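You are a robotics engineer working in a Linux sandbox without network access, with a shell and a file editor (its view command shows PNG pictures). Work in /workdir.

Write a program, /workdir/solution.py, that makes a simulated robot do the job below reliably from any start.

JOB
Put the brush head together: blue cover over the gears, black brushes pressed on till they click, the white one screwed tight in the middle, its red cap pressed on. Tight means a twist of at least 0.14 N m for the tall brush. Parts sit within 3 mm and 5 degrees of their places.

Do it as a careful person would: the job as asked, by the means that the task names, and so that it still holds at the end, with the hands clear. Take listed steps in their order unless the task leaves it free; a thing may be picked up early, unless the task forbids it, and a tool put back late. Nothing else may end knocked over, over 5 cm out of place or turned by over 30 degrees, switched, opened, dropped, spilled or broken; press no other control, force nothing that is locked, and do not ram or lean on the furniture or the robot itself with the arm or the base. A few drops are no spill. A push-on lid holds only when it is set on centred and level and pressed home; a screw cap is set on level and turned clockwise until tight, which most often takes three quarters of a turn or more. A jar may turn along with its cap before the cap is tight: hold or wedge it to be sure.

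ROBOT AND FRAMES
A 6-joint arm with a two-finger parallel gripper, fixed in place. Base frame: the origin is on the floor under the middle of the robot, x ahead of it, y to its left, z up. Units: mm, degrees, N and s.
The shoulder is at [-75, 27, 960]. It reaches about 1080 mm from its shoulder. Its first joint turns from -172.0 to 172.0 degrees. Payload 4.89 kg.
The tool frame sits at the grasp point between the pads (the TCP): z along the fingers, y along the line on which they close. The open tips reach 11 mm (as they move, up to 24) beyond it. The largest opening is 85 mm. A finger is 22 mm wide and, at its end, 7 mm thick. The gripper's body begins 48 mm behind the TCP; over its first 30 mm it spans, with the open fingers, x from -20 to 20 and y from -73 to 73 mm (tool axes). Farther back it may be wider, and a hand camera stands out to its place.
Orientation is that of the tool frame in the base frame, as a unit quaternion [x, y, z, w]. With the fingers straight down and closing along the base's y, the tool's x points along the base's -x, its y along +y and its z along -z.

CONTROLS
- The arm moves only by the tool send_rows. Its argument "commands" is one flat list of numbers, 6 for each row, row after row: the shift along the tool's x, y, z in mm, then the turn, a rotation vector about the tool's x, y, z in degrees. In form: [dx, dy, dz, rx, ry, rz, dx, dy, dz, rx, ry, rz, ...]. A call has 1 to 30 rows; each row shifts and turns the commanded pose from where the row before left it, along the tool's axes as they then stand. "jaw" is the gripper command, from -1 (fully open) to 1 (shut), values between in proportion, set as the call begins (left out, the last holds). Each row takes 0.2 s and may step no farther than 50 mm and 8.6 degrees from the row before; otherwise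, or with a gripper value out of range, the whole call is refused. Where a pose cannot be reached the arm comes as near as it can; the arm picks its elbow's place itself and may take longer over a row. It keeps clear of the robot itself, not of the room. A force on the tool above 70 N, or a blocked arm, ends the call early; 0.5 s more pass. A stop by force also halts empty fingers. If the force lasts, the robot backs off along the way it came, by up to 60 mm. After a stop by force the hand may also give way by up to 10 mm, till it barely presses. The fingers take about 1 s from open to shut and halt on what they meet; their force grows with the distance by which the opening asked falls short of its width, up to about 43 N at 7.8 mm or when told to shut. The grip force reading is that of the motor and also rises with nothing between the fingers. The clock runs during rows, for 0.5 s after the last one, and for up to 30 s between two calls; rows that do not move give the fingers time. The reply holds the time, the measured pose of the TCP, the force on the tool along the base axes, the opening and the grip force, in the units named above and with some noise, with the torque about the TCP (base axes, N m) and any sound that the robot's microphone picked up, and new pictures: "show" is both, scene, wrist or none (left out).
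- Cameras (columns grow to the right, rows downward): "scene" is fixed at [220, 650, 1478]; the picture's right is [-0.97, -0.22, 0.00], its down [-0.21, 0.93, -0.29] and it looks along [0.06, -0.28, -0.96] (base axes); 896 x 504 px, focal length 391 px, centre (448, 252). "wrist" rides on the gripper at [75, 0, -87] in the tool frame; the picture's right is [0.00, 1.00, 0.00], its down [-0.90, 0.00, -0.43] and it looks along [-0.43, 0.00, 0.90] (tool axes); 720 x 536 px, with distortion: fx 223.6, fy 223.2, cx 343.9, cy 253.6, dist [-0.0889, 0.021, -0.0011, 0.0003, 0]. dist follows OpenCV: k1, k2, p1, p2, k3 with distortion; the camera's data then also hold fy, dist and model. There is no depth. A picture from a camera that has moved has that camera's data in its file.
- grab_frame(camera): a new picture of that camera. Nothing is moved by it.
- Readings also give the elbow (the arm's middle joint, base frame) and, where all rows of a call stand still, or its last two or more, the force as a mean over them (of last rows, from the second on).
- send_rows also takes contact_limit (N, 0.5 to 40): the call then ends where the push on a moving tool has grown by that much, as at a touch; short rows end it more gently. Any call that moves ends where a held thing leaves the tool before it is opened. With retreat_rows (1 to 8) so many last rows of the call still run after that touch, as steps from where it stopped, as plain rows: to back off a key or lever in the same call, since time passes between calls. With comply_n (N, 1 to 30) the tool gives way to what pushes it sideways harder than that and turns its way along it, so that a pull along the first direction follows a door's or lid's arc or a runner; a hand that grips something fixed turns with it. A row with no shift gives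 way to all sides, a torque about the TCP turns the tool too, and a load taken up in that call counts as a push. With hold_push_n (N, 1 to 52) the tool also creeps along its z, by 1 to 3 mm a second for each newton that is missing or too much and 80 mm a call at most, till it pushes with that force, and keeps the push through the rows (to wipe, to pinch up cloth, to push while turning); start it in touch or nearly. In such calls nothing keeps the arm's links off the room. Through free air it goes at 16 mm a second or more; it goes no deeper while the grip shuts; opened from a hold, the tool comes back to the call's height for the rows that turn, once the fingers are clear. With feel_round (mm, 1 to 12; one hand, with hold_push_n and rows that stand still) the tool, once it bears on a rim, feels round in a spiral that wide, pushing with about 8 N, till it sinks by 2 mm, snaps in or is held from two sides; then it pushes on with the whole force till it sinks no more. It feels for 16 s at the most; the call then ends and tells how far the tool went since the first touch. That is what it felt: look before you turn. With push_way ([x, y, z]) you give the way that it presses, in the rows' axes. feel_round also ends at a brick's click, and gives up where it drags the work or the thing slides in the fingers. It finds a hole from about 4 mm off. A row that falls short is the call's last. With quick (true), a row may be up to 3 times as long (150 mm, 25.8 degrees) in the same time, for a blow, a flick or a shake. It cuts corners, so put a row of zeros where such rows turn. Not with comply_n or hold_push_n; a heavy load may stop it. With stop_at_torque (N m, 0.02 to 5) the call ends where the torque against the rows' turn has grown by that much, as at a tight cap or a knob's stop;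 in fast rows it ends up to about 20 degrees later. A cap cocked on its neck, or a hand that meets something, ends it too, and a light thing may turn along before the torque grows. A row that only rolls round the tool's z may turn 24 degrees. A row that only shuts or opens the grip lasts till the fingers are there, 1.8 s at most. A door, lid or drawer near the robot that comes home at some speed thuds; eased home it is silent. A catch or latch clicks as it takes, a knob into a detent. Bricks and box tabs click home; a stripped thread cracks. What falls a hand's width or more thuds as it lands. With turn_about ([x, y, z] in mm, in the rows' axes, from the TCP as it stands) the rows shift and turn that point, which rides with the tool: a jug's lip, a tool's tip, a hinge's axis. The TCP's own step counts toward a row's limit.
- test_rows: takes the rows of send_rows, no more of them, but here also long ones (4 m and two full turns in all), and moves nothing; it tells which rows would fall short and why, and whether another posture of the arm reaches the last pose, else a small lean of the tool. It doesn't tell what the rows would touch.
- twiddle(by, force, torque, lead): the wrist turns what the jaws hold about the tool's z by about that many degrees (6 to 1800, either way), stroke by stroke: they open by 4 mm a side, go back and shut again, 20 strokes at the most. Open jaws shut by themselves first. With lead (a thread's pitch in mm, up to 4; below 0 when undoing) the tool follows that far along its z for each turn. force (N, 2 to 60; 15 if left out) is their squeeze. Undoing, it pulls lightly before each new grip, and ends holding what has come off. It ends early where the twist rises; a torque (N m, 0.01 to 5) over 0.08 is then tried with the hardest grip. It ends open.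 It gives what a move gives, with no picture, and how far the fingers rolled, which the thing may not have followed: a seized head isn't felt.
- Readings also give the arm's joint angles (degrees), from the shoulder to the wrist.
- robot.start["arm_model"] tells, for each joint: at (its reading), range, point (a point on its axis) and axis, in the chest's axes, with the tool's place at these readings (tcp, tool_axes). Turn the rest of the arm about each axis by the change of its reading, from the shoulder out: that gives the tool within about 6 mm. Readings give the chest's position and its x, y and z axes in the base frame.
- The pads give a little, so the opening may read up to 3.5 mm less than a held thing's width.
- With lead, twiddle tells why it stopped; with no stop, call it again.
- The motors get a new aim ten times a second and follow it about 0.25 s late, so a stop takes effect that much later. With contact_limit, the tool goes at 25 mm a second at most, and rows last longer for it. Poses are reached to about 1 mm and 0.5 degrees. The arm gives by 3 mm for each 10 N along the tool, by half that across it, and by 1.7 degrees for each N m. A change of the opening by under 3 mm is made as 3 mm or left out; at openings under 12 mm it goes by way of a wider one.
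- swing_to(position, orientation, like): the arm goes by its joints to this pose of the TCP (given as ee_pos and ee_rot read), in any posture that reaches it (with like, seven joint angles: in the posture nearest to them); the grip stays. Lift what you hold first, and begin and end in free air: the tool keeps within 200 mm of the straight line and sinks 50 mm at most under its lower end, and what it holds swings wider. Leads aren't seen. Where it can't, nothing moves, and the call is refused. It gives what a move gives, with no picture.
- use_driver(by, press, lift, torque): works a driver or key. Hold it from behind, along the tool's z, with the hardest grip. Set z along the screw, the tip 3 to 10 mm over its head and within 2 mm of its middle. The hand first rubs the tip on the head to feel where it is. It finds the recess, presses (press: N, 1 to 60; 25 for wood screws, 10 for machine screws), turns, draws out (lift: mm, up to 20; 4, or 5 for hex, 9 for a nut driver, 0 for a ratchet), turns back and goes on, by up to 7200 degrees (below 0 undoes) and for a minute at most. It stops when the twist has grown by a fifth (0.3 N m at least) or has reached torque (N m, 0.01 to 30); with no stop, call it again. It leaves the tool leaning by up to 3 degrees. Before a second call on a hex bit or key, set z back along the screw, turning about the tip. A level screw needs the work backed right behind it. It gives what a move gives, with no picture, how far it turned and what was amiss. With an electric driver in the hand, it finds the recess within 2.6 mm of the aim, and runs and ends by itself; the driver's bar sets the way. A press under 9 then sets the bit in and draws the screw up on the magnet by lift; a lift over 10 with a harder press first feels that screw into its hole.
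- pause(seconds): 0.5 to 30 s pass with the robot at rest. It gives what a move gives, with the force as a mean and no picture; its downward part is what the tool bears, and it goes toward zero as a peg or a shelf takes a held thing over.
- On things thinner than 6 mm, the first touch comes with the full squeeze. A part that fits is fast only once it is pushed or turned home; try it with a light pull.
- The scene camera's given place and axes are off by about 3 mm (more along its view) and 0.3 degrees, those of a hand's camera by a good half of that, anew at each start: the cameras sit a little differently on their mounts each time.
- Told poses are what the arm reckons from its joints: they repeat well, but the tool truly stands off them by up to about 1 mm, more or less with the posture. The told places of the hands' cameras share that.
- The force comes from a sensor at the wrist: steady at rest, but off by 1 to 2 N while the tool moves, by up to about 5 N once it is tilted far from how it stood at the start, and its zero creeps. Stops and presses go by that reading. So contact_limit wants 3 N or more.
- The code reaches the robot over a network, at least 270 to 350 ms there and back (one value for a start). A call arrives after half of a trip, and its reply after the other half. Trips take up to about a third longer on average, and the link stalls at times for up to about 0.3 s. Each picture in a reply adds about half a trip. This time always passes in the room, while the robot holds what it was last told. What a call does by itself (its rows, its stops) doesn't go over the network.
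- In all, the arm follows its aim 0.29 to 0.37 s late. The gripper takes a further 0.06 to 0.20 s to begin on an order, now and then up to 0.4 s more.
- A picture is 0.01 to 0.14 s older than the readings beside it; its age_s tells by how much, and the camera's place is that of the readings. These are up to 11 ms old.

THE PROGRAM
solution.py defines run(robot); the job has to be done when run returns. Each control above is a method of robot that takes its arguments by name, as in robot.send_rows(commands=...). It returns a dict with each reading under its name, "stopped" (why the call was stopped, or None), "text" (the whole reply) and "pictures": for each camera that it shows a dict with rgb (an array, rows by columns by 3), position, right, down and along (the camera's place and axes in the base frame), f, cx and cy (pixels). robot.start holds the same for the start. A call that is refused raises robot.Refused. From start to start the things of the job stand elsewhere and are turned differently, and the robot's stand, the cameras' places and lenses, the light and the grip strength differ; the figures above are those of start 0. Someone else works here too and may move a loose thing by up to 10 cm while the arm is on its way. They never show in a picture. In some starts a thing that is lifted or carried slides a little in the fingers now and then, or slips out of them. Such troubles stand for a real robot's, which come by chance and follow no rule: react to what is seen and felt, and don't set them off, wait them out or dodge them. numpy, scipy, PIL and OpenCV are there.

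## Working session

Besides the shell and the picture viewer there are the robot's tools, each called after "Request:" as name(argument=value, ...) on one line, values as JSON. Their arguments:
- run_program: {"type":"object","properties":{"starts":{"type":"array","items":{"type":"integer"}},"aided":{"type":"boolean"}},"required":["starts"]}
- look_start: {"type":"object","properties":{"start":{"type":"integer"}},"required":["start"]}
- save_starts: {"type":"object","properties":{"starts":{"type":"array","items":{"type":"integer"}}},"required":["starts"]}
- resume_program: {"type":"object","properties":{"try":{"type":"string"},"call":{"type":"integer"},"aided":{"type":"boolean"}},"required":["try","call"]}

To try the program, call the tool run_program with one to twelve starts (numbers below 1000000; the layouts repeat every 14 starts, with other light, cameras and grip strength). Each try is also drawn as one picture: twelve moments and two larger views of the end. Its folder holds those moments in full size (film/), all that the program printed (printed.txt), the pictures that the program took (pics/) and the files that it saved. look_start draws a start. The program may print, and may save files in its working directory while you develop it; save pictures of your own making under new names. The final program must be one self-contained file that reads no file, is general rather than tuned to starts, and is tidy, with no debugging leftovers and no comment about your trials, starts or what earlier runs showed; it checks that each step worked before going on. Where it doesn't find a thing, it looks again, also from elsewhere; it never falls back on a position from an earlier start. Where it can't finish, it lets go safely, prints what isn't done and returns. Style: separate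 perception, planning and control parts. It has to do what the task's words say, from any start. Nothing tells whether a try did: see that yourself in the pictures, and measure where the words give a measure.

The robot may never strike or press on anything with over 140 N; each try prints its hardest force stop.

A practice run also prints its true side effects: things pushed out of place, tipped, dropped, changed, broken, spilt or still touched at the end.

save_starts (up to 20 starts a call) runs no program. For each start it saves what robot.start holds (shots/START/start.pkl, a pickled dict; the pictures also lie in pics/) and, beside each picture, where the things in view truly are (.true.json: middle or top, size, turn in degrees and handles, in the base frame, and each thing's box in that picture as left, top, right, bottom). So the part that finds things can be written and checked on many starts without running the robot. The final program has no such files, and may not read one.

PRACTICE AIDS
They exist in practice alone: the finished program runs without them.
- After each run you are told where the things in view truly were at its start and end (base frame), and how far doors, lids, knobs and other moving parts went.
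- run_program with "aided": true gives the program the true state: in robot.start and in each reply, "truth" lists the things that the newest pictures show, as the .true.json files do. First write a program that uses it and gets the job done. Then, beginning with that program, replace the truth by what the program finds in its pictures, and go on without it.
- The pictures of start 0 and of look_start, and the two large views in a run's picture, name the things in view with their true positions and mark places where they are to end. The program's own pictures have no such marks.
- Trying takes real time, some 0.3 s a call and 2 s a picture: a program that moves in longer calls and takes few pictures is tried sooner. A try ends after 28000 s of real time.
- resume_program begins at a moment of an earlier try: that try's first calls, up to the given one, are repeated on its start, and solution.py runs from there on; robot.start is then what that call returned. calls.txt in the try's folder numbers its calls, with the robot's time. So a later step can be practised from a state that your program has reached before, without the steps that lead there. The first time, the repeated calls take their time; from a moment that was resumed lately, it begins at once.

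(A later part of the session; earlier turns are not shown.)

```bash
cd /workdir && cat src/e_plan.py
```

```text
# ======================================================================================
# Planning
# ======================================================================================

# ---- Kinematics of the arm, in the posture with the elbow up --------------------------

SHOULDER = np.array([60, 0, 960.0])
UPPER_ARM, FOREARM, SIDE_STEP, WRIST_LINK, HAND_LENGTH = 425, 392, 134, 100, 242.1
JOINT_LOW, JOINT_HIGH = np.array([-165, -90, 9, -60, 14, -172]), np.array([165, 108, 158, 266, 164, 172])


def arm_frames(joints):
    """The tool's pose, the points elbow, first and last wrist joint, and the arm plane's normal."""
    q1, q2, q3, q4, q5, q6 = np.radians(joints)
    out, side = np.array([np.cos(q1), np.sin(q1), 0]), np.array([-np.sin(q1), np.cos(q1), 0])
    elbow = SHOULDER + UPPER_ARM * (np.sin(q2) * out + np.cos(q2) * Z)
    wrist = elbow + FOREARM * (np.sin(q2 + q3) * out + np.cos(q2 + q3) * Z)
    pitch = q2 + q3 - q4
    link, down = np.cos(pitch) * out - np.sin(pitch) * Z, -np.sin(pitch) * out - np.cos(pitch) * Z
    hand = wrist + SIDE_STEP * side + WRIST_LINK * link
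    z = np.sin(q5) * down + np.cos(q5) * side
    rolled = np.cos(q5) * down - np.sin(q5) * side
    x, y = -np.cos(q6) * link - np.sin(q6) * rolled, np.sin(q6) * link - np.cos(q6) * rolled
    return pose(hand + HAND_LENGTH * z, np.column_stack([x, y, z])), elbow, wrist, hand, side


def joints_for(tool):
    """The joint angles for a pose of the tool, or None if it is out of reach."""
    z = tool[:3, 2]
    hand = tool[:3, 3] - HAND_LENGTH * z - SHOULDER
    if np.hypot(*hand[:2]) < SIDE_STEP + 20:
        return None
    q1 = np.arctan2(hand[1], hand[0]) - np.arcsin(SIDE_STEP / np.hypot(*hand[:2]))
    out, side = np.array([np.cos(q1), np.sin(q1), 0]), np.array([-np.sin(q1), np.cos(q1), 0])
    pitch = np.arctan2(-z @ out, -z[2])
    link = np.cos(pitch) * out - np.sin(pitch) * Z
    wrist = hand - WRIST_LINK * link
    bend = ((wrist @ out) ** 2 + wrist[2] ** 2 - UPPER_ARM ** 2 - FOREARM ** 2) / (2 * UPPER_ARM * FOREARM)
    if abs(bend) > 1:
        return None
    q3 = np.arccos(bend)
    q2 = np.arctan2(wrist @ out, wrist[2]) - np.arctan2(FOREARM * np.sin(q3), UPPER_ARM + FOREARM * bend)
    q6 = np.arctan2(tool[:3, 1] @ link, -tool[:3, 0] @ link)
    return np.degrees([q1, q2, q3, q2 + q3 - pitch, np.arccos(np.clip(z @ side, -1, 1)), q6])


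def within_limits(joints):
    return joints is not None and bool(np.all((joints > JOINT_LOW) & (joints < JOINT_HIGH)))


# ---- Room: solids that the robot's balls have to keep off -----------------------------

Solid = namedtuple("Solid", "pose half round")

HAND_BALLS = np.array([(0, -18, -82, 26), (0, 18, -82, 26), (0, 0, -102, 42), (0, 0, -130, 45), (0, 0, -165, 45),
                       (0, 0, -200, 52), (80, 0, -98, 30), (55, 0, -120, 22), (-45, 0, -105, 28)], float)
NO_BALLS = np.empty((0, 4))


def block(low, high):
    low, high = np.array(low, float), np.array(high, float)
    return Solid(pose((low + high) / 2), (high - low) / 2, False)


def post(where, radius, low, high):
    return Solid(where @ pose((low + high) / 2 * Z), np.array([radius, 1e3, (high - low) / 2]), True)


def furniture(bench, parts=()):
    """The bench; behind it a counter with a post, a machine and a shelf; the robot's stand.

    The counter begins no nearer than the parts that lie against it reach.
    """
    front, back, end = bench
    counter = max([back + 26] + [part.pose[0, 3] + part.kind.drums[0].radius for part in parts if part.kind.drums])
    return [block((front, end, 0), (back, end + BENCH_LENGTH, BENCH_TOP)),
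            block((min(counter, back + 38), -900, 0), (2000, 2000, 862)),
            block((back + 25, end + 645, 0), (2000, end + 707, 2000)),
            block((back + 105, -900, 0), (2000, 2000, 2000)),
            block((back, -900, 1450), (2000, 2000, 2000)),
            block((-250, -150, 0), (190, 150, 830))]


def board_solids(board):
    return [Solid(board @ pose(BENCH_TOP * Z), np.array([*BOARD_HALF, BOARD_TOP - BENCH_TOP]), False)] + [
        post(board @ pose((x, y, 0)), 6.5, BENCH_TOP, PEG_TOP) for x, y in PEGS]


def solids(kind, where):
    if kind is DRIVE:
        return [Solid(where @ pose(-16 * Z), np.array([82, 82, 17]), False)] + [
            post(where @ pose(place), 5, 0, tip - GEAR_TOP) for place, tip in zip(SPINDLES, SPINDLE_TIPS)]
    if kind is COVER:
        plate = Solid(where @ pose(-COVER_THICKNESS / 2 * Z), np.array([COVER_HALF, COVER_HALF, COVER_THICKNESS / 2]), False)
        return [plate] + [Solid(where @ pose(FIN_MIDDLE * [side, 1, 1]), FIN_HALF, False) for side in (-1, 1)]
    return [post(where, drum.radius + 0.5, drum.low, drum.high) for drum in kind.drums]


def part_balls(kind, where):
    """Balls that wrap a part."""
    if kind is COVER:
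        balls = [(x, y, 0, 16) for x, y in itertools.product(np.linspace(-68, 68, 7), repeat=2)]
        balls += [(side * FIN_MIDDLE[0], 0, 10, 18) for side in (-1, 1)]
    else:
        balls = [(0, 0, z, drum.radius + 3) for drum in kind.drums
                 for z in np.linspace(drum.low + 6, drum.high - 6, int((drum.high - drum.low) / 15) + 1)]
    balls = np.array(balls, float)
    return np.column_stack([apply(where, balls[:, :3]), balls[:, 3]])


class Room:
    """A set of solids, and how far the robot with given openings and a load stays from them."""

    def __init__(self, obstacles, openings, load=NO_BALLS):
        self.axes = np.array([solid.pose[:3, :3] for solid in obstacles])
        self.origins = np.array([inverse(solid.pose)[:3, 3] for solid in obstacles])
        self.halves = np.array([solid.half for solid in obstacles])
        self.round = np.array([solid.round for solid in obstacles])
        self.hand = np.vstack([*map(finger_balls, np.atleast_1d(openings)), HAND_BALLS, load])

    def gap(self, balls):
        local = balls[:, :3] @ self.axes + self.origins[:, None]
        local[self.round, :, 0] = np.hypot(local[self.round, :, 0], local[self.round, :, 1])
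        local[self.round, :, 1] = 0
        beyond = abs(local) - self.halves[:, None]
        gaps = np.linalg.norm(np.maximum(beyond, 0), axis=2) + np.minimum(beyond.max(2), 0)
        return (gaps - balls[:, 3]).min()

    def clearance(self, joints):
        tool, elbow, wrist, hand, side = arm_frames(joints)
        centres = apply(tool, self.hand[:, :3])
        forearm = np.linspace(elbow, wrist, 9)
        links = np.vstack([forearm, np.linspace(SHOULDER, elbow, 6) + SIDE_STEP * side,
                           [wrist + share * SIDE_STEP * side for share in (-0.1, 0.5, 1)], hand])
        own = (np.linalg.norm(centres[:, None] - links[:-3], axis=2) - self.hand[:, 3:]).min() - 60
        return min(own, self.gap(np.vstack([np.column_stack([centres, self.hand[:, 3]]),
                                            np.column_stack([links, np.full(len(links), 64)])])))

    def worst(self, poses):
        """The least clearance along a short series of poses; -inf if the arm can't follow it."""
        joints = [joints_for(tool) for tool in poses]
        if not all(within_limits(q) for q in joints) or abs(np.diff(joints, axis=0)).max(initial=0) > 45:
            return -np.inf
        return min(self.clearance(q) for q in joints)


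# ---- Routes ---------------------------------------------------------------------------

def route(room, start, goal, centre=np.zeros(3)):
    """Poses that lead from one free pose to another, or None.

    The point centre of the tool frame goes straight, and no higher than it has to. Failing that
    the joints go straight, with the upper arm raised on the way.
    """
    first, last = joints_for(start), joints_for(goal)
    if first is None or last is None:
        return None
    count = int(max(abs(last - first).max() / 4, distance(start, goal) / 15, 8))
    shares = np.linspace(0, 1, count + 1)
    swing = first + shares[:, None] * (last - first)
    rise = np.sin(np.pi / 2 * np.minimum(1, 3.5 * np.minimum(shares, 1 - shares)))
    needed = np.minimum(min(room.clearance(first), 14) - 1 + 60 * shares,
                        min(room.clearance(last), 14) - 1 + 60 * (1 - shares)).clip(max=14)
    low, high = np.minimum.reduce([first, last, JOINT_LOW]) - 1, np.maximum.reduce([first, last, JOINT_HIGH]) + 1

    def straight(lift):
        line = np.linspace(apply(start, centre), apply(goal, centre), count + 1) + lift * rise[:, None] * Z
        turns = [arm_frames(q)[0][:3, :3] for q in swing]
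        return [joints_for(pose(point - rotation @ centre, rotation)) for point, rotation in zip(line, turns)]

    ways = itertools.chain((straight(lift) for lift in (0, 30, 60, 100, 150, 210)),
                           (swing - np.outer(rise, [0, lean, 0, 0, 0, 0]) for lean in (0, 5, 10, 18, 28)))
    for way in ways:
        if (all(q is not None and np.all((q > low) & (q < high)) for q in way)
                and abs(np.diff(way, axis=0)).max() < 25
                and all(room.clearance(q) >= need for q, need in zip(way, needed))):
            return [arm_frames(q)[0] for q in way[1:]]
    return None


def travel(start, goal):
    """The largest turn of a joint between two poses."""
    first, last = joints_for(start), joints_for(goal)
    return np.inf if first is None or last is None else abs(last - first).max()


def crowding(clearance, least=1.5):
    """The cost of a clearance."""
    return np.inf if clearance < least else 6 * max(0, 1 - clearance / 14) ** 2


# ---- Places to look from --------------------------------------------------------------

def camera_at(eye, forward, heading):
    """The tool pose that has the camera at eye, its side of the hand toward heading (degrees)."""
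    return aimed(eye, forward, turn(Z, heading)[:3, 0]) @ pose(-CAMERA_IN_TOOL)


def lookouts(target, away, lean, bearing, headings):
    """Tool poses with the camera aimed at the target, leaning from straight above toward bearing."""
    way = (turn(Z, bearing) @ turn(Y, lean))[:3, 2]
    return [camera_at(np.asarray(target) + away * way, -way, heading) for heading in headings]


def sweep(shift=0):
    """Poses that survey the bench from end to end, each with stand-ins that lean further."""
    stops = [(500, 50, -8), (560, 210, 0), (480, 340, 0), (560, 470, 0), (470, 590, 8), (510, 720, 24)]
    return [[camera_at((x + shift - 3 * extra, y - 3 * extra, 1110 + extra), turn(X, lean + extra)[:3, :3] @ -Z, -90)
             for extra in (0, 8, 16)] for x, y, lean in stops]


# ---- Grasps ---------------------------------------------------------------------------

# hold: the tool's pose in the part's frame; width: what the jaws meet; opening: on the way in.
Grasp = namedtuple("Grasp", "hold width opening cost")
Plan = namedtuple("Plan", "cost part grasp place aside", defaults=[False])

APPROACH, LIFT = 60, 55


def round_hold(floor, slant, bearing):
    """The hand on a round part, slanted off its axis, the camera toward the part's lower end.

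    The lowest corner of the pads stays at the height floor.
    """
    tool = turn(Y, slant) @ aimed((0, 0, 0), -Z, X)
    corner = np.array([22 * np.cos(np.radians(slant)) - 11, 0, floor])
    return turn(Z, bearing) @ moved(tool, corner - apply(tool, (11, 0, fingertip(25))))


def fin_hold(across, slant):
    """The hand on the cover's fin at +x, slanted about the closing line, the camera on top."""
    tool = turn(Z, across) @ turn(Y, slant) @ aimed((0, 0, 0), -Z, -X)
    sine, cosine = np.sin(np.radians(slant)), np.cos(np.radians(slant))
    lowest = turn(Z, across)[:3, 0] * (11 * cosine - 3 * sine) + (FIN_MIDDLE[0], 0, 2.5)
    return moved(tool, lowest - apply(tool, (-11, 0, fingertip(25))))


def from_above(found, where):
    """The grasps that come at a part from above, the better ones first."""
    leans = [angle_between((where @ grasp.hold)[:3, 2], -Z) for grasp in found]
    found = [grasp._replace(cost=grasp.cost + max(0, lean - 40) / 25) for grasp, lean in zip(found, leans) if lean < 70]
    return sorted(found, key=lambda grasp: grasp.cost)


def mounting_grasps(kind, where):
    """The ways to hold a part by its top so that it can be set on its seat."""
    if kind is COVER:
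        return from_above([Grasp(turn(Z, fin) @ fin_hold(across, slant), width, width + 18, extra + slant / 30)
                           for fin in (0, 180) for slant in (0, 12, 24, 36, 46, 56)
                           for across, width, extra in ((90, 30, 0), (270, 30, 0), (0, 8, 0.4))], where)
    floor, width = (-9, 30) if kind is CAP else (kind.drums[0].high + 4.5, 22)
    slants = (0, 15, 30, 45, 60) if kind is CAP else (55, 45, 65, 78, 90)
    top = bearing_of(where[2, :3])
    return from_above([Grasp(round_hold(floor, slant, top + roll), width, width + spare, 0.35 * rank + extra)
                       for rank, slant in enumerate(slants) for roll in range(-180, 180, 15)
                       for spare, extra in ((22, 0), (11, 1))], where)


def side_grasps(kind, where):
    """The ways to hold a round part anywhere along it, good only for laying it down elsewhere."""
    found, top = [], bearing_of(where[2, :3])
    for drum in kind.drums[:2]:
        width = 2 * drum.radius
        heights = np.linspace(drum.low + 12, drum.high - 12, int((drum.high - drum.low) / 25) + 1)
        for slant, roll, flip in itertools.product((90, 65, 115, 135), range(-180, 180, 12), (0, 180)):
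            tool = turn(Z, top + roll) @ turn(Y, slant) @ aimed((0, 0, 0), -Z, X) @ turn(Z, flip)
            if where[2, :3] @ tool[:3, 2] < -0.4:
                found += [Grasp(moved(tool, height * Z) @ pose((depth - fingertip(width)) * Z), width, width + spare,
                                (abs(height) + abs(slant - 90) + abs(roll) / 2) / 50 + extra)
                          for height in heights for depth, spare, extra in ((9, 14, 0), (5, 9, 1))]
    return from_above(found, where)


def pick_poses(tool):
    return [tool @ pose(-share * APPROACH * Z) for share in (1, 0.6, 0.3, 0.12, 0)] + [
        moved(tool, share * LIFT * Z) for share in (0.2, 0.5, 1)]


def strain(tool):
    """The cost of a posture near the arm's limits."""
    joints = joints_for(tool)
    return (max(0, 30 - joints[2]) + max(0, abs(joints[4] - 90) - 45) + max(0, abs(joints[5]) - 150)) / 15


def choose_place(seat, room, hold, start, least=3):
    """The best of a seat's equivalent places for a part held like this: (cost, place)."""
    best = (np.inf, None)
    for yaw in range(0, 360, 90 if seat.kind is COVER else 15):
        place = seat.pose @ turn(Z, yaw)
        tool = place @ hold
        poses = [moved(tool, share * seat.entry * Z) for share in (1, 0.5, 0)] + [tool @ pose(-35 * Z)]
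        cost = crowding(room.worst(poses), least)
        if cost < np.inf:
            cost += strain(poses[0]) + travel(start, poses[0]) / 90
            best = min(best, (cost, place), key=lambda option: option[0])
    return best


def choose_spot(kind, bench, room, hold, start):
    """A clear spot on the bench to lay a round part held like this, its top toward free room: (cost, place)."""
    spots = [np.array([x, y, BENCH_TOP + kind.drums[0].radius]) for x in np.arange(bench.front + 90, bench.back - 70, 35)
             for y in np.arange(bench.end + 120, 780, 35)]
    for spot in sorted(spots, key=lambda spot: np.linalg.norm(spot - start[:3, 3])):
        for yaw in sorted(range(0, 360, 30), key=lambda yaw: -turn(Z, yaw)[:3, 0] @ (start @ inverse(hold))[:3, 2]):
            lying = aimed(spot, turn(Z, yaw)[:3, 0], Z)
            place = lying @ turn(Z, -bearing_of(-hold[:3, 2]))
            regrasp = lying @ round_hold(kind.drums[0].high + 4.5, 55, 0)
            if (room.gap(part_balls(kind, moved(place, 30 * Z))) > 25 and room.worst(pick_poses(place @ hold)) > 1.5
                    and room.worst([moved(regrasp, 20 * Z), regrasp @ pose(-APPROACH * Z)]) > 20):
                return 1, place
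    return np.inf, None


def choose_grasp(part, grasps, others, destination, start, failed):
    """The best plan to take a part somewhere, unlike the tool poses that have failed, or None.

    destination(room, hold, start) gives the cost and the place for the part.
    """
    best, rooms = Plan(np.inf, part, None, None), {}
    for grasp in grasps(part.kind, part.pose):
        if grasp.cost + 1 >= best.cost:
            break
        tool = part.pose @ grasp.hold
        openings = (grasp.width, grasp.opening)
        room = rooms.get(openings) or rooms.setdefault(openings, Room(others, openings))
        cost = grasp.cost + crowding(room.worst([tool]))
        cost += 3 * sum(np.linalg.norm(step_between(tool, other)) < 20 for other in failed)
        if cost + 1 < best.cost:
            cost += crowding(room.worst(pick_poses(tool))) - crowding(room.worst([tool]))
        if cost + 1 < best.cost:
            extra, place = destination(room, grasp.hold, tool)
            cost += extra + strain(moved(tool, LIFT * Z)) + travel(start, tool) / 400
            best = min(best, Plan(cost, part, grasp, place), key=lambda plan: plan.cost)
    return best if best.grasp else None


def choose_press(room, top, start):
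    """The pose that puts the shut fingertips on a point from above, or None."""
    options = []
    for slant, bearing in itertools.product((0, 15, 30, 45), range(0, 360, 15)):
        tool = turn(Z, bearing) @ turn(Y, slant) @ aimed((0, 0, 0), -Z, X)
        tool = moved(tool, top - apply(tool, (11 if slant else 0, 0, fingertip(0))))
        cost = crowding(room.worst([moved(tool, rise * Z) for rise in (25, -12)]), 0)
        if cost < np.inf:
            options.append((cost + strain(tool) + slant / 60 + travel(start, tool) / 60, tool))
    return min(options, key=lambda option: option[0], default=(0, None))[1]


def choose_stroke(room, brush, start):
    """How to hold the mounted white brush for clockwise strokes: (hold, degrees a stroke) or None."""
    for slant, stroke in ((0, 120), (15, 120), (15, 90), (28, 90), (28, 60), (40, 60)):
        options = []
        for bearing in range(0, 360, 15):
            hold = round_hold(WHITE.drums[0].high + 4, slant, bearing)
            poses = [brush @ turn(Z, -angle) @ hold for angle in np.linspace(0, stroke, 5)]
            if min(room.worst(poses), room.worst([moved(poses[0], 50 * Z), poses[0]])) > 4:
                options.append((max(strain(tool) for tool in poses) + travel(start, poses[0]) / 200, hold))
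        if options:
            return min(options, key=lambda option: option[0])[1], stroke
    return None


# ---- Seats ----------------------------------------------------------------------------

# Heights over the final pose. entry: where the part can come in sideways; mouth: where it first
# can meet a spindle or pin; slack: the most at which a part that has slid on comes to rest.
Seat = namedtuple("Seat", "kind pose entry mouth slack")


def seats(drive):
    """All seats in the drive's frame and in the order of assembly, far black brushes first."""
    def above(place, height):
        return pose(place + (height - GEAR_TOP) * Z)

    spindles = sorted(SPINDLES[1:], key=lambda place: -np.linalg.norm(apply(drive, place) - SHOULDER))
    return [Seat(COVER, above(SPINDLES[0], COVER_SEAT), 75, 39, 3.5),
            *(Seat(BLACK, above(place, BRUSH_SEAT + 74), 65, 32, 8) for place in spindles),
            Seat(WHITE, above(SPINDLES[0], BRUSH_SEAT + 98), 175, 20, 12),
            Seat(CAP, above(SPINDLES[0], CAP_SEAT + 12), 40, 12, 6.5)]


def rests_on(part, seat):
    off = part.pose[:3, 3] - seat.pose[:3, 3]
    return (part.kind is not COVER and np.hypot(*off[:2]) < 6 and -5 < off[2] < seat.slack + 2
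            and angle_between(part.pose[:3, 2], Z) < (25 if part.kind is CAP else 6))


def lies_on_drive(part, drive):
    balls = part_balls(part.kind, inverse(drive) @ part.pose)
    return bool(np.any((abs(balls[:, :2]).max(1) < COVER_HALF) & (balls[:, 2] > 0)))
```

```bash
cd /workdir && cat src/f_arm.py src/g_job.py
```

```text
# ======================================================================================
# Control
# ======================================================================================

class Setback(Exception):
    """A step did not go as planned."""


class DeadEnd(Setback):
    """A step failed in a way that trying again won't mend."""


class Arm:
    """Moves the tool and keeps the newest readings."""

    STILL = np.zeros(6)

    def __init__(self, robot):
        self.robot = robot
        self.clicks = 0
        self._read(robot.start)

    def _read(self, reply):
        self.tool = pose(reply["ee_pos"], Rotation.from_quat(reply["ee_rot"]).as_matrix())
        self.opening = reply["opening"]
        self.force = np.array(reply.get("mean force", reply["force"]), float)
        self.torque = np.array(reply["wrist_torque"], float)
        self.stopped = reply.get("stopped")
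        sounds = [line for line in reply.get("text", "").splitlines() if line.startswith("heard")]
        self.clicks += any("snap" in line or "click" in line for line in sounds)

    def send(self, rows, **options):
        """Send rows; returns whether they ran to their end."""
        for first in range(0, len(rows), 30):
            commands = [float(value) for value in np.ravel(rows[first:first + 30])]
            self._read(self.robot.send_rows(commands=commands, **options))
            if self.stopped and "left the tool" in self.stopped:
                raise Setback("it slipped out of the fingers")
            if self.stopped:
                return False
        return True

    def _rows(self, poses, pace):
        """Rows through the poses, each of at most pace mm and 8 degrees."""
        def size(a, b):
            step = step_between(a, b)
            return max(np.linalg.norm(step[:3]) / pace, np.linalg.norm(step[3:]) / 8)

        rows, here = [], self.tool
        for index, goal in enumerate(poses):
            if index + 1 < len(poses) and size(here, poses[index + 1]) <= 1:
                continue
            count, step = int(size(here, goal)) + 1, step_between(here, goal)
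            stops = [here @ screw(step * share) for share in np.linspace(0, 1, count + 1)]
            rows += [step_between(a, b) for a, b in zip(stops, stops[1:])]
            here = goal
        return rows

    def follow(self, poses, pace=40):
        """Go through free air and come to rest."""
        if not self.send(self._rows(poses, pace) + [self.STILL] * 2):
            raise Setback(self.stopped)
        miss = step_between(self.tool, poses[-1])
        if np.linalg.norm(miss[:3]) > 6 or np.linalg.norm(miss[3:]) > 3:
            raise Setback("the arm fell short of its goal")

    def feel(self, goal, limit, pace=2):
        """Go straight toward a pose till the tool meets something; returns whether it did."""
        return not self.send(self._rows([goal], pace), contact_limit=limit)

    def nudge(self, shift):
        """Shift the commanded pose along the base axes, also under load, and read the force."""
        count = int(np.linalg.norm(shift) / 4) + 1
        row = np.r_[np.asarray(shift) @ self.tool[:3, :3] / count, 0, 0, 0]
        self.send([row] * count + [self.STILL] * 3)

    def rest(self):
        self.send([self.STILL] * 3)
        return self.force

    def grip(self, opening):
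        self.send([self.STILL] * 3, jaw=float(np.clip(1 - 2 * opening / FULL_OPENING, -1, 1)))

    def unload(self, free):
        """Give way till the force is back at its reading in free air."""
        for _ in range(8):
            push = self.rest() - free
            if np.linalg.norm(push) < 3:
                return
            self.nudge(push * [0.3, 0.3, 0.45])

    def picture(self):
        return self.robot.grab_frame(camera="wrist")["pictures"]["wrist"]


# ======================================================================================
# The job
# ======================================================================================

NEEDED = {COVER: 1, BLACK: 4, WHITE: 1, CAP: 1}
HOPS = [(0, 0), (3.5, 0), (-3.5, 0), (0, 3.5), (0, -3.5), (7, 0), (-7, 0), (4, 4), (-4, -4), (4, -4), (-4, 4)]
PRESS_FORCE = 56
TIGHT_TORQUE = 0.23
THREAD_PITCH = 1.7
ATTEMPTS = 9
AWKWARD = 8


class Workplace:
    """What is known of the bench and the things on it, kept up by looking."""

    def __init__(self, arm):
        self.arm = arm
        self.balance, self.mount = None, np.eye(4)
        self.bench = self.board = self.drive = None
        self.loose, self.mounted, self.views = [], [], []

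    def obstacles(self, but=()):
        if self.bench is None:
            return furniture(Bench(280, 280 + BENCH_DEPTH, -30)) + [block((250, -200, 0), (900, 1400, 960))]
        found = furniture(self.bench, self.loose)
        if self.board is not None:
            found += board_solids(self.board)
        if self.drive is not None:
            found += solids(DRIVE, self.drive)
        for thing in self.loose + self.mounted:
            if not any(thing is other for other in but):
                found += solids(thing.kind, thing.pose)
        return found

    def room(self, load=NO_BALLS):
        return Room(self.obstacles(), self.arm.opening, load)

    def go_to_any(self, options):
        """Go to the first of these poses that can be reached; returns whether there was one."""
        room = self.room()
        for goal in options:
            way = room.worst([goal]) > 14 and route(room, self.arm.tool, goal)
            if way:
                self.arm.follow(way)
                return True
        return False

    def view(self, hide_mounted=True):
        view = View(self.arm.picture(), self.arm.opening, self.arm.tool, self.balance, self.mount)
        for seat in self.mounted if hide_mounted else ():
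            if seat.kind is not COVER:
                balls = part_balls(seat.kind, seat.pose)
                view.hide(balls[:, :3], balls[:, 3])
        return view

    def forget(self, part):
        self.loose = [thing for thing in self.loose if thing is not part]

    def complete(self):
        return len(self.loose) + len(self.mounted) == sum(NEEDED.values())

    def explore(self):
        """The first survey: find the bench, the drive and the loose parts."""
        shots = []
        for shift in (0, 90, -90):
            for options in sweep(shift):
                if self.go_to_any(options):
                    shots.append((self.arm.picture(), self.arm.opening, self.arm.tool))
            self.balance = grey_balance([shot[0] for shot in shots])
            views = [View(*shot, self.balance) for shot in shots]
            bench = find_bench(views)
            drives = find(DRIVE, views, bench)
            if drives:
                break
        else:
            raise Setback("the drive is nowhere to be seen")
        self.bench, self.drive = bench, drives[0].pose
        self.note(views)
        self.measure_drive(views)
        self.note(views)
        if not self.complete():
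            self.survey(-70, views)

    def measure_drive(self, far_views):
        """Look at the gears with the hand turned all ways: this also tells the camera's offset."""
        home = bearing_of(SHOULDER - self.drive[:3, 3])
        views = list(far_views)
        for heading, side in ((-80, -70), (10, 0), (100, 70), (190, 0)):
            options = [tool for away in (200, 260, 320) for lean, bearing in ((20, side), (25, side / 2), (35, 0))
                       for tool in lookouts(self.drive[:3, 3], away, lean, home + bearing,
                                            (home + 180 + heading, home + 150 + heading))]
            if self.go_to_any(options):
                views.append(self.view())
        self.drive, self.mount = calibrate(self.drive, views)

    def follow_drive(self):
        """See whether the drive, or the cover on it, has shifted; if so, shift all that stands on it."""
        kind, expected = (COVER, self.mounted[0].pose) if self.mounted else (DRIVE, self.drive)
        for found in find(kind, self.look_round(self.drive[:3, 3], 3), self.bench, hints=[expected]):
            step = step_between(expected, found.pose)
            yaw = (bearing_of(found.pose[:3, 0]) - bearing_of(expected[:3, 0]) + 45) % 90 - 45
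            if 2.5 < np.hypot(*step[:2]) + abs(yaw) and np.hypot(*step[:2]) < 130 and abs(step[2]) < 4:
                shift = expected @ screw((*step[:2], 0, 0, 0, yaw)) @ inverse(expected)
                self.drive = shift @ self.drive
                self.mounted = [seat._replace(pose=shift @ seat.pose) for seat in self.mounted]

    def note(self, views):
        """Take in what these views show; things that they don't cover are remembered."""
        self.views, before, self.loose = views, self.loose, []
        for kind, needed in NEEDED.items():
            count = needed - sum(seat.kind is kind for seat in self.mounted)
            known = [thing for thing in before if thing.kind is kind]
            hints = [thing.pose for thing in known if sightings(thing, views) > 1]
            found = find(kind, views, self.bench, count, hints, self.mounted) if count else []
            unseen = [thing for thing in known
                      if sightings(thing, views) < 2 and not any(overlap(thing, other) for other in found)]
            self.loose += (found + unseen)[:count]
        if len(views) > 3:
            self.board = find_board(views, self.bench)

    def survey(self, shift, earlier=()):
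        self.arm.grip(FULL_OPENING)
        self.note([*earlier] + [self.view() for options in sweep(shift) if self.go_to_any(options)])

    def look_round(self, point, count=2):
        """Views of a point from different sides."""
        blockers = Room(furniture(self.bench)[1:] + [solid for seat in self.mounted if seat.kind is not COVER
                                                     for solid in solids(seat.kind, seat.pose)], 0)
        options = [tool for away, lean in ((270, 22), (300, 8), (300, 38), (370, 22)) for bearing in range(0, 360, 45)
                   for tool in lookouts(point, away, lean, bearing, range(0, 360, 90))]
        views = []
        for _ in range(count):
            def cost(tool):
                sight = apply(tool, CAMERA_IN_TOOL) - point
                line = np.column_stack([point + np.linspace(0.1, 1, 12)[:, None] * sight, np.zeros(12)])
                spread = min((angle_between(sight, view.eye - point) for view in views), default=90)
                return (travel(self.arm.tool, tool) / 60 + np.linalg.norm(sight) / 100
                        + max(0, 45 - blockers.gap(line)) / 10 + max(0, 38 - spread) / 4)

            if self.go_to_any(sorted(options, key=cost)):
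                views.append(self.view())
        return views


class Assembler:
    """Takes the parts to their seats, one after the other."""

    def __init__(self, robot):
        self.arm = Arm(robot)
        self.place = Workplace(self.arm)
        self.part = self.grasp = self.hold = self.gripped = self.held_width = None
        self.failed_holds = []

    # ---- Picking ----

    def best_plan(self, parts, grasps, destination):
        plans = [choose_grasp(part, grasps, self.place.obstacles(but=[part]), destination(part), self.arm.tool,
                              self.failed_holds) for part in parts]
        return min(filter(None, plans), key=lambda plan: plan.cost, default=None)

    def choose(self, seat):
        """The easiest way to take a part to this seat; else to lay one, or what is in the way, aside."""
        loose, drive = self.place.loose, self.place.drive
        parts = [part for part in loose if part.kind is seat.kind]
        for part in parts:
            if rests_on(part, seat):
                return Plan(0, part, None, seat.pose)
        fallen = [thing for thing in loose if lies_on_drive(thing, drive) and thing.kind is not COVER]
        neighbours = [thing for thing in loose if thing.kind in (BLACK, WHITE)
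                      and any(0 < distance(thing.pose, part.pose) < 130 for part in parts)]
        for group in (fallen, parts, neighbours):
            direct = self.best_plan([part for part in group if part.kind is seat.kind], mounting_grasps,
                                    lambda part: partial(choose_place, seat))
            if direct and direct.cost < AWKWARD:
                return direct
            aside = self.best_plan(group, side_grasps, lambda part: partial(choose_spot, part.kind, self.place.bench))
            if aside and (not direct or aside.cost + 3 < direct.cost):
                return aside._replace(aside=True)
            if direct:
                return direct
        return None

    def locate(self, seat):
        """A plan for this seat from fresh views: first of where a part was seen, then of the whole bench."""
        for shift in (None, 0, 80, -80):
            if shift is not None:
                self.place.survey(shift)
            plan = self.choose(seat)
            for _ in range(3):
                known = [plan.part] if plan else [thing for thing in self.place.loose if thing.kind is seat.kind]
                if not known:
                    break
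                self.place.note(self.place.look_round(known[0].pose[:3, 3]))
                plan = self.choose(seat)
                if not plan:
                    break
                if sightings(plan.part, self.place.views) >= 2:
                    return plan
        raise DeadEnd("none is in sight and within reach")

    def pick(self, plan):
        arm, part, grasp = self.arm, plan.part, plan.grasp
        arm.grip(grasp.opening)
        way = route(self.place.room(), arm.tool, pick_poses(part.pose @ grasp.hold)[0])
        if not way:
            self.failed_holds.append(part.pose @ grasp.hold)
            raise Setback("there is no free way to it")
        arm.follow(way)
        view = self.place.view()
        where = fit(part.kind, part.pose, self.place.views + [view], (3, 3, 3, 3, 3, 3), reaches=(4, 3)).pose
        if fit(part.kind, where, [view], (1, 1, 1, 1, 1, 1), reaches=(4, 3)).support < 0.35:
            raise Setback("it is not where it was")
        tool = where @ grasp.hold
        arm.follow([tool @ pose(-0.8 * APPROACH * Z)])
        arm.feel(tool, 6, pace=4)
        if distance(arm.tool, tool) < 3:
            arm.grip(25 if part.kind is CAP else max(0, grasp.width - 22))
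            if grasp.width - 5 < arm.opening < grasp.width + 3:
                self.part, self.grasp, self.held_width = part, grasp, arm.opening
                self.hold = self.gripped = inverse(where) @ arm.tool
                self.place.forget(part)
                self.lift_clear()
                return
            arm.grip(grasp.opening)
        self.failed_holds.append(tool)
        arm.follow([tool @ pose(-APPROACH * Z)], pace=15)
        raise Setback("the fingers did not get hold of it")

    def holding(self):
        return self.part is not None and self.arm.opening > self.held_width - 2.2

    def check_grip(self):
        if not self.holding():
            raise Setback("it slipped out of the fingers")

    def load(self):
        return part_balls(self.part.kind, inverse(self.hold))

    def lift_clear(self):
        """Raise the held part till it is clear of what stands round it."""
        room, start = self.place.room(self.load()), self.arm.tool
        rise = next((rise for rise in range(LIFT, 200, 20) if room.worst([moved(start, rise * Z)]) > 8), LIFT)
        self.arm.feel(moved(start, rise * Z), 20, pace=5)
        self.arm.rest()
        self.check_grip()

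    def measure_hold(self):
        """See how the part sits in the fingers: nearly as it was gripped, unless it has clearly slid."""
        self.check_grip()
        views, pivot = [self.place.view(hide_mounted=False)], self.arm.tool @ pose(14 * Z)
        guess = self.arm.tool @ inverse(self.gripped)
        spread = (3, 0.7, 3, 1, 5, 2)
        best = steady = fit(self.part.kind, guess, views, spread, pivot, reaches=(8, 5, 3, 3))
        if best.support < 0.52:
            for (x, z), angle in itertools.product(((0, 0), (0, -7), (0, 7), (-7, 0), (7, 0)), (0, -8, 8, -18, 18, -30, 30)):
                slid = pivot @ screw((x, 0, z, 0, angle, 0)) @ inverse(pivot) @ guess
                found = fit(self.part.kind, slid, views, spread, pivot)
                if found.support > max(best.support, steady.support + 0.07):
                    best = found
        if best.support > 0.25:
            self.hold = inverse(best.pose) @ self.arm.tool
            self.gripped = self.gripped if best is steady else self.hold
        return best

    # ---- Setting on ----

    def carry(self, seat):
        """Bring the held part over its seat; returns the place that suits the arm."""
        arm = self.arm
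        place = choose_place(seat, self.place.room(), self.hold, arm.tool, least=-2)[1]
        way = place is not None and route(self.place.room(self.load()), arm.tool,
                                          moved(place, seat.entry * Z) @ self.hold, inverse(self.hold)[:3, 3])
        if not way:
            raise Setback("there is no free way to its seat")
        arm.follow(way, pace=30)
        return place

    def line_up(self, place, rise):
        """Hold the part upright, this high over a place, correcting for how it sits in the fingers."""
        for _ in range(4):
            self.arm.follow([moved(place, rise * Z) @ self.hold], pace=12)
            self.measure_hold()
            off = step_between(moved(place, rise * Z), self.arm.tool @ inverse(self.hold))
            if np.linalg.norm(off[:3]) < 2.5 and np.linalg.norm(off[3:5]) < 2:
                break
        self.arm.follow([moved(place, rise * Z) @ self.hold], pace=12)

    def height_over(self, place):
        return (self.arm.tool @ inverse(self.hold))[2, 3] - place[2, 3]

    def set_on(self, seat):
        """Lower the part onto its seat; where it lands on a tip, lift it and try close by."""
        arm, place = self.arm, seat.pose
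        self.line_up(place, seat.entry)
        ahead = aimed((0, 0, 0), Z, arm.tool[:3, 0] - arm.tool[:3, 2])
        if arm.feel(moved(place, (seat.mouth + 10) * Z) @ self.hold, 10, pace=5):
            raise Setback("something is in the way over its seat")
        for hop in HOPS:
            aim = moved(place, apply(ahead, (*hop, 0)))
            self.line_up(aim, seat.mouth + 10)
            free = arm.force
            for limit in (5, 7, 9):
                touched = arm.feel(moved(arm.tool, -(self.height_over(place) + 5) * Z), limit)
                self.check_grip()
                if not touched or not seat.slack < self.height_over(place) < seat.mouth - 4:
                    break
                arm.unload(free)
            if self.height_over(place) < seat.slack:
                arm.unload(free)
                return
        raise Setback("it does not slide onto its seat")

    def let_go(self):
        self.arm.grip(min(self.grasp.opening, self.grasp.width + 16))
        self.part = None
        self.arm.follow([self.arm.tool @ pose(-35 * Z), moved(self.arm.tool @ pose(-35 * Z), 20 * Z)], pace=15)

    def lay_down(self, place):
        """Lay the held part down at a place on the bench."""
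        arm, tool = self.arm, place @ self.hold
        way = route(self.place.room(self.load()), arm.tool, moved(tool, LIFT * Z), inverse(self.hold)[:3, 3])
        if way:
            arm.follow(way, pace=30)
        self.put_down()

    def put_down(self):
        """Lower the held part till something bears it, and let go."""
        arm, where = self.arm, self.arm.tool @ inverse(self.hold)
        arm.feel(moved(arm.tool, (BENCH_TOP - where[2, 3]) * Z), 4, pace=4)
        self.place.loose.append(self.part._replace(pose=arm.tool @ inverse(self.hold)))
        self.let_go()

    # ---- Making fast ----

    def press(self, seat):
        """Push a part home with the shut fingertips; returns whether it clicked."""
        arm, clicks = self.arm, self.arm.clicks
        top = apply(seat.pose, max(drum.high for drum in seat.kind.drums) * Z)
        others = [thing for thing in self.place.mounted if thing is seat or seat.kind is CAP and thing.kind is WHITE]
        tool = choose_press(Room(self.place.obstacles(but=others), 0), top, arm.tool)
        way = tool is not None and route(self.place.room(), arm.tool, moved(tool, 22 * Z))
        if not way:
            raise Setback("there is no room to press it")
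        arm.follow(way)
        arm.grip(0)
        free = arm.force
        touched = arm.feel(moved(tool, -8 * Z), 5)
        height = arm.tool[2, 3] - tool[2, 3]
        for _ in range(25 if touched else 0):
            push = arm.force - free
            if arm.clicks > clicks or push[2] > PRESS_FORCE:
                break
            arm.nudge((0.25 * push[0], 0.25 * push[1], -2.5))
        arm.unload(free)
        arm.follow([moved(tool, 25 * Z)], pace=12)
        if not touched:
            raise Setback("it is not on its seat")
        return arm.clicks > clicks

    def screw_tight(self, seat):
        """Turn the white brush clockwise, stroke by stroke, till it resists hard enough."""
        arm = self.arm
        found = choose_stroke(Room(self.place.obstacles(but=[seat]), 38), seat.pose, arm.tool)
        way = found and route(self.place.room(), arm.tool, moved(seat.pose @ found[0], 50 * Z))
        if not way:
            raise Setback("there is no room to turn it")
        hold, stroke = found
        arm.follow(way)
        arm.grip(38)
        rise, squeeze, tight, twist = 3 * THREAD_PITCH, 3.5, 0, 0
        arm.feel(moved(seat.pose @ hold, rise * Z), 6, pace=4)
        for _ in range(int(6 * 360 / stroke)):
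            poses = [moved(seat.pose @ turn(Z, -angle) @ hold, max(0, rise - THREAD_PITCH * angle / 360) * Z)
                     for angle in np.linspace(0, 25 if twist > 0.1 else stroke, 17)]
            arm.follow(poses[:1])
            arm.grip(22 - squeeze)
            if not 19 < arm.opening < 25:
                arm.grip(38)
                raise Setback("it is not on its seat")
            arm.follow(poses)
            loaded = np.r_[arm.force, arm.torque]
            arm.grip(38)
            change = loaded - np.r_[arm.force, arm.torque]
            lever = (arm.tool[:3, 3] - seat.pose[:3, 3]) / 1000
            twist = (change[3:] + np.cross(lever, change[:3]))[2]
            rise = max(0, rise - THREAD_PITCH * stroke / 360)
            tight = tight + 1 if twist > TIGHT_TORQUE else 0
            if tight == 2:
                break
            if 0.1 < twist <= TIGHT_TORQUE:
                squeeze += 0.8
            arm.follow(poses[::-1])
        arm.follow([moved(arm.tool, 50 * Z)], pace=15)
        return tight > 0

    def sits_right(self, seat):
        views = self.place.look_round(seat.pose[:3, 3])
        found = max((fit(COVER, seat.pose @ turn(Z, yaw), views) for yaw in (0, 90)), key=lambda f: f.support)
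        off = step_between(seat.pose, found.pose)
        return found.support > 0.4 and np.linalg.norm(off[:3]) < 2.7 and angle_between(found.pose[:3, 2], Z) < 3

    # ---- The order of work ----

    def make_fast(self, seat):
        if seat.kind is COVER:
            if not self.sits_right(seat):
                raise Setback("it does not sit right")
            return True
        if seat.kind is WHITE:
            return self.screw_tight(seat)
        return self.press(seat) or self.press(seat)

    def mount(self, seat):
        """One attempt at one seat; returns whether the part is known to be fast."""
        plan, clicks = self.locate(seat), self.arm.clicks
        if plan.grasp:
            self.pick(plan)
            if plan.aside:
                self.lay_down(plan.place)
                raise Setback("a part had to be laid aside first")
            seat = seat._replace(pose=self.carry(seat))
            clicks = self.arm.clicks
            self.set_on(seat)
            self.let_go()
        self.place.forget(plan.part)
        self.place.mounted.append(seat)
        try:
            return (seat.kind in (BLACK, CAP) and self.arm.clicks > clicks) or self.make_fast(seat)
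        except Setback:
            self.place.mounted.pop()
            self.place.loose.append(plan.part._replace(pose=seat.pose))
            raise

    def recover(self):
        """After a setback: empty the fingers, and find again what was lost or may have shifted."""
        arm, place = self.arm, self.place
        arm.rest()
        if self.holding():
            self.failed_holds.append(self.part.pose @ self.hold)
            self.lift_clear()
            self.lay_down(self.part.pose)
            place.follow_drive()
        elif self.part:
            self.part, under = None, np.r_[arm.tool[:2, 3], GEAR_TOP]
            arm.feel(moved(arm.tool, 30 * Z), 8, pace=5)
            arm.grip(FULL_OPENING / 2)
            place.note(place.look_round(under, 3))
            if not place.complete():
                place.survey(0)

    def fill(self, seat_on_drive):
        """Try a seat till a part is on it; returns whether that part is known to be fast."""
        for attempt in range(ATTEMPTS):
            try:
                self.recover()
                return self.mount(seat_on_drive._replace(pose=self.place.drive @ seat_on_drive.pose))
            except (Setback, self.arm.robot.Refused) as setback:
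                if isinstance(setback, DeadEnd) or attempt == ATTEMPTS - 1:
                    raise
                print(f"{seat_on_drive.kind.name}: {setback}; trying again")

    def withdraw(self):
        """Let go of what is held, where it is borne, and take the hand well clear."""
        if self.holding():
            self.put_down()
        self.arm.feel(moved(self.arm.tool, 30 * Z), 8, pace=5)
        self.place.go_to_any(options for stop in sweep()[2::-1] for options in stop)
        self.arm.grip(FULL_OPENING)


def run(robot):
    assembler, undone = Assembler(robot), []
    todo = [kind for kind, count in NEEDED.items() for _ in range(count)]
    try:
        assembler.place.explore()
        for seat in seats(assembler.place.drive):
            if not assembler.fill(seat):
                undone.append(f"{seat.kind.name} is on its seat, but not known to be fast")
            todo.remove(seat.kind)
    except (Setback, robot.Refused) as setback:
        print(f"{todo[0].name}: {setback}; giving up")
    try:
        assembler.withdraw()
    except (Setback, robot.Refused) as setback:
        undone.append(f"the hand may not be clear ({setback})")
    undone += [f"{kind.name} is not mounted" for kind in todo]
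    print("Not done: " + "; ".join(undone) if undone else "The brush head is assembled.")
```

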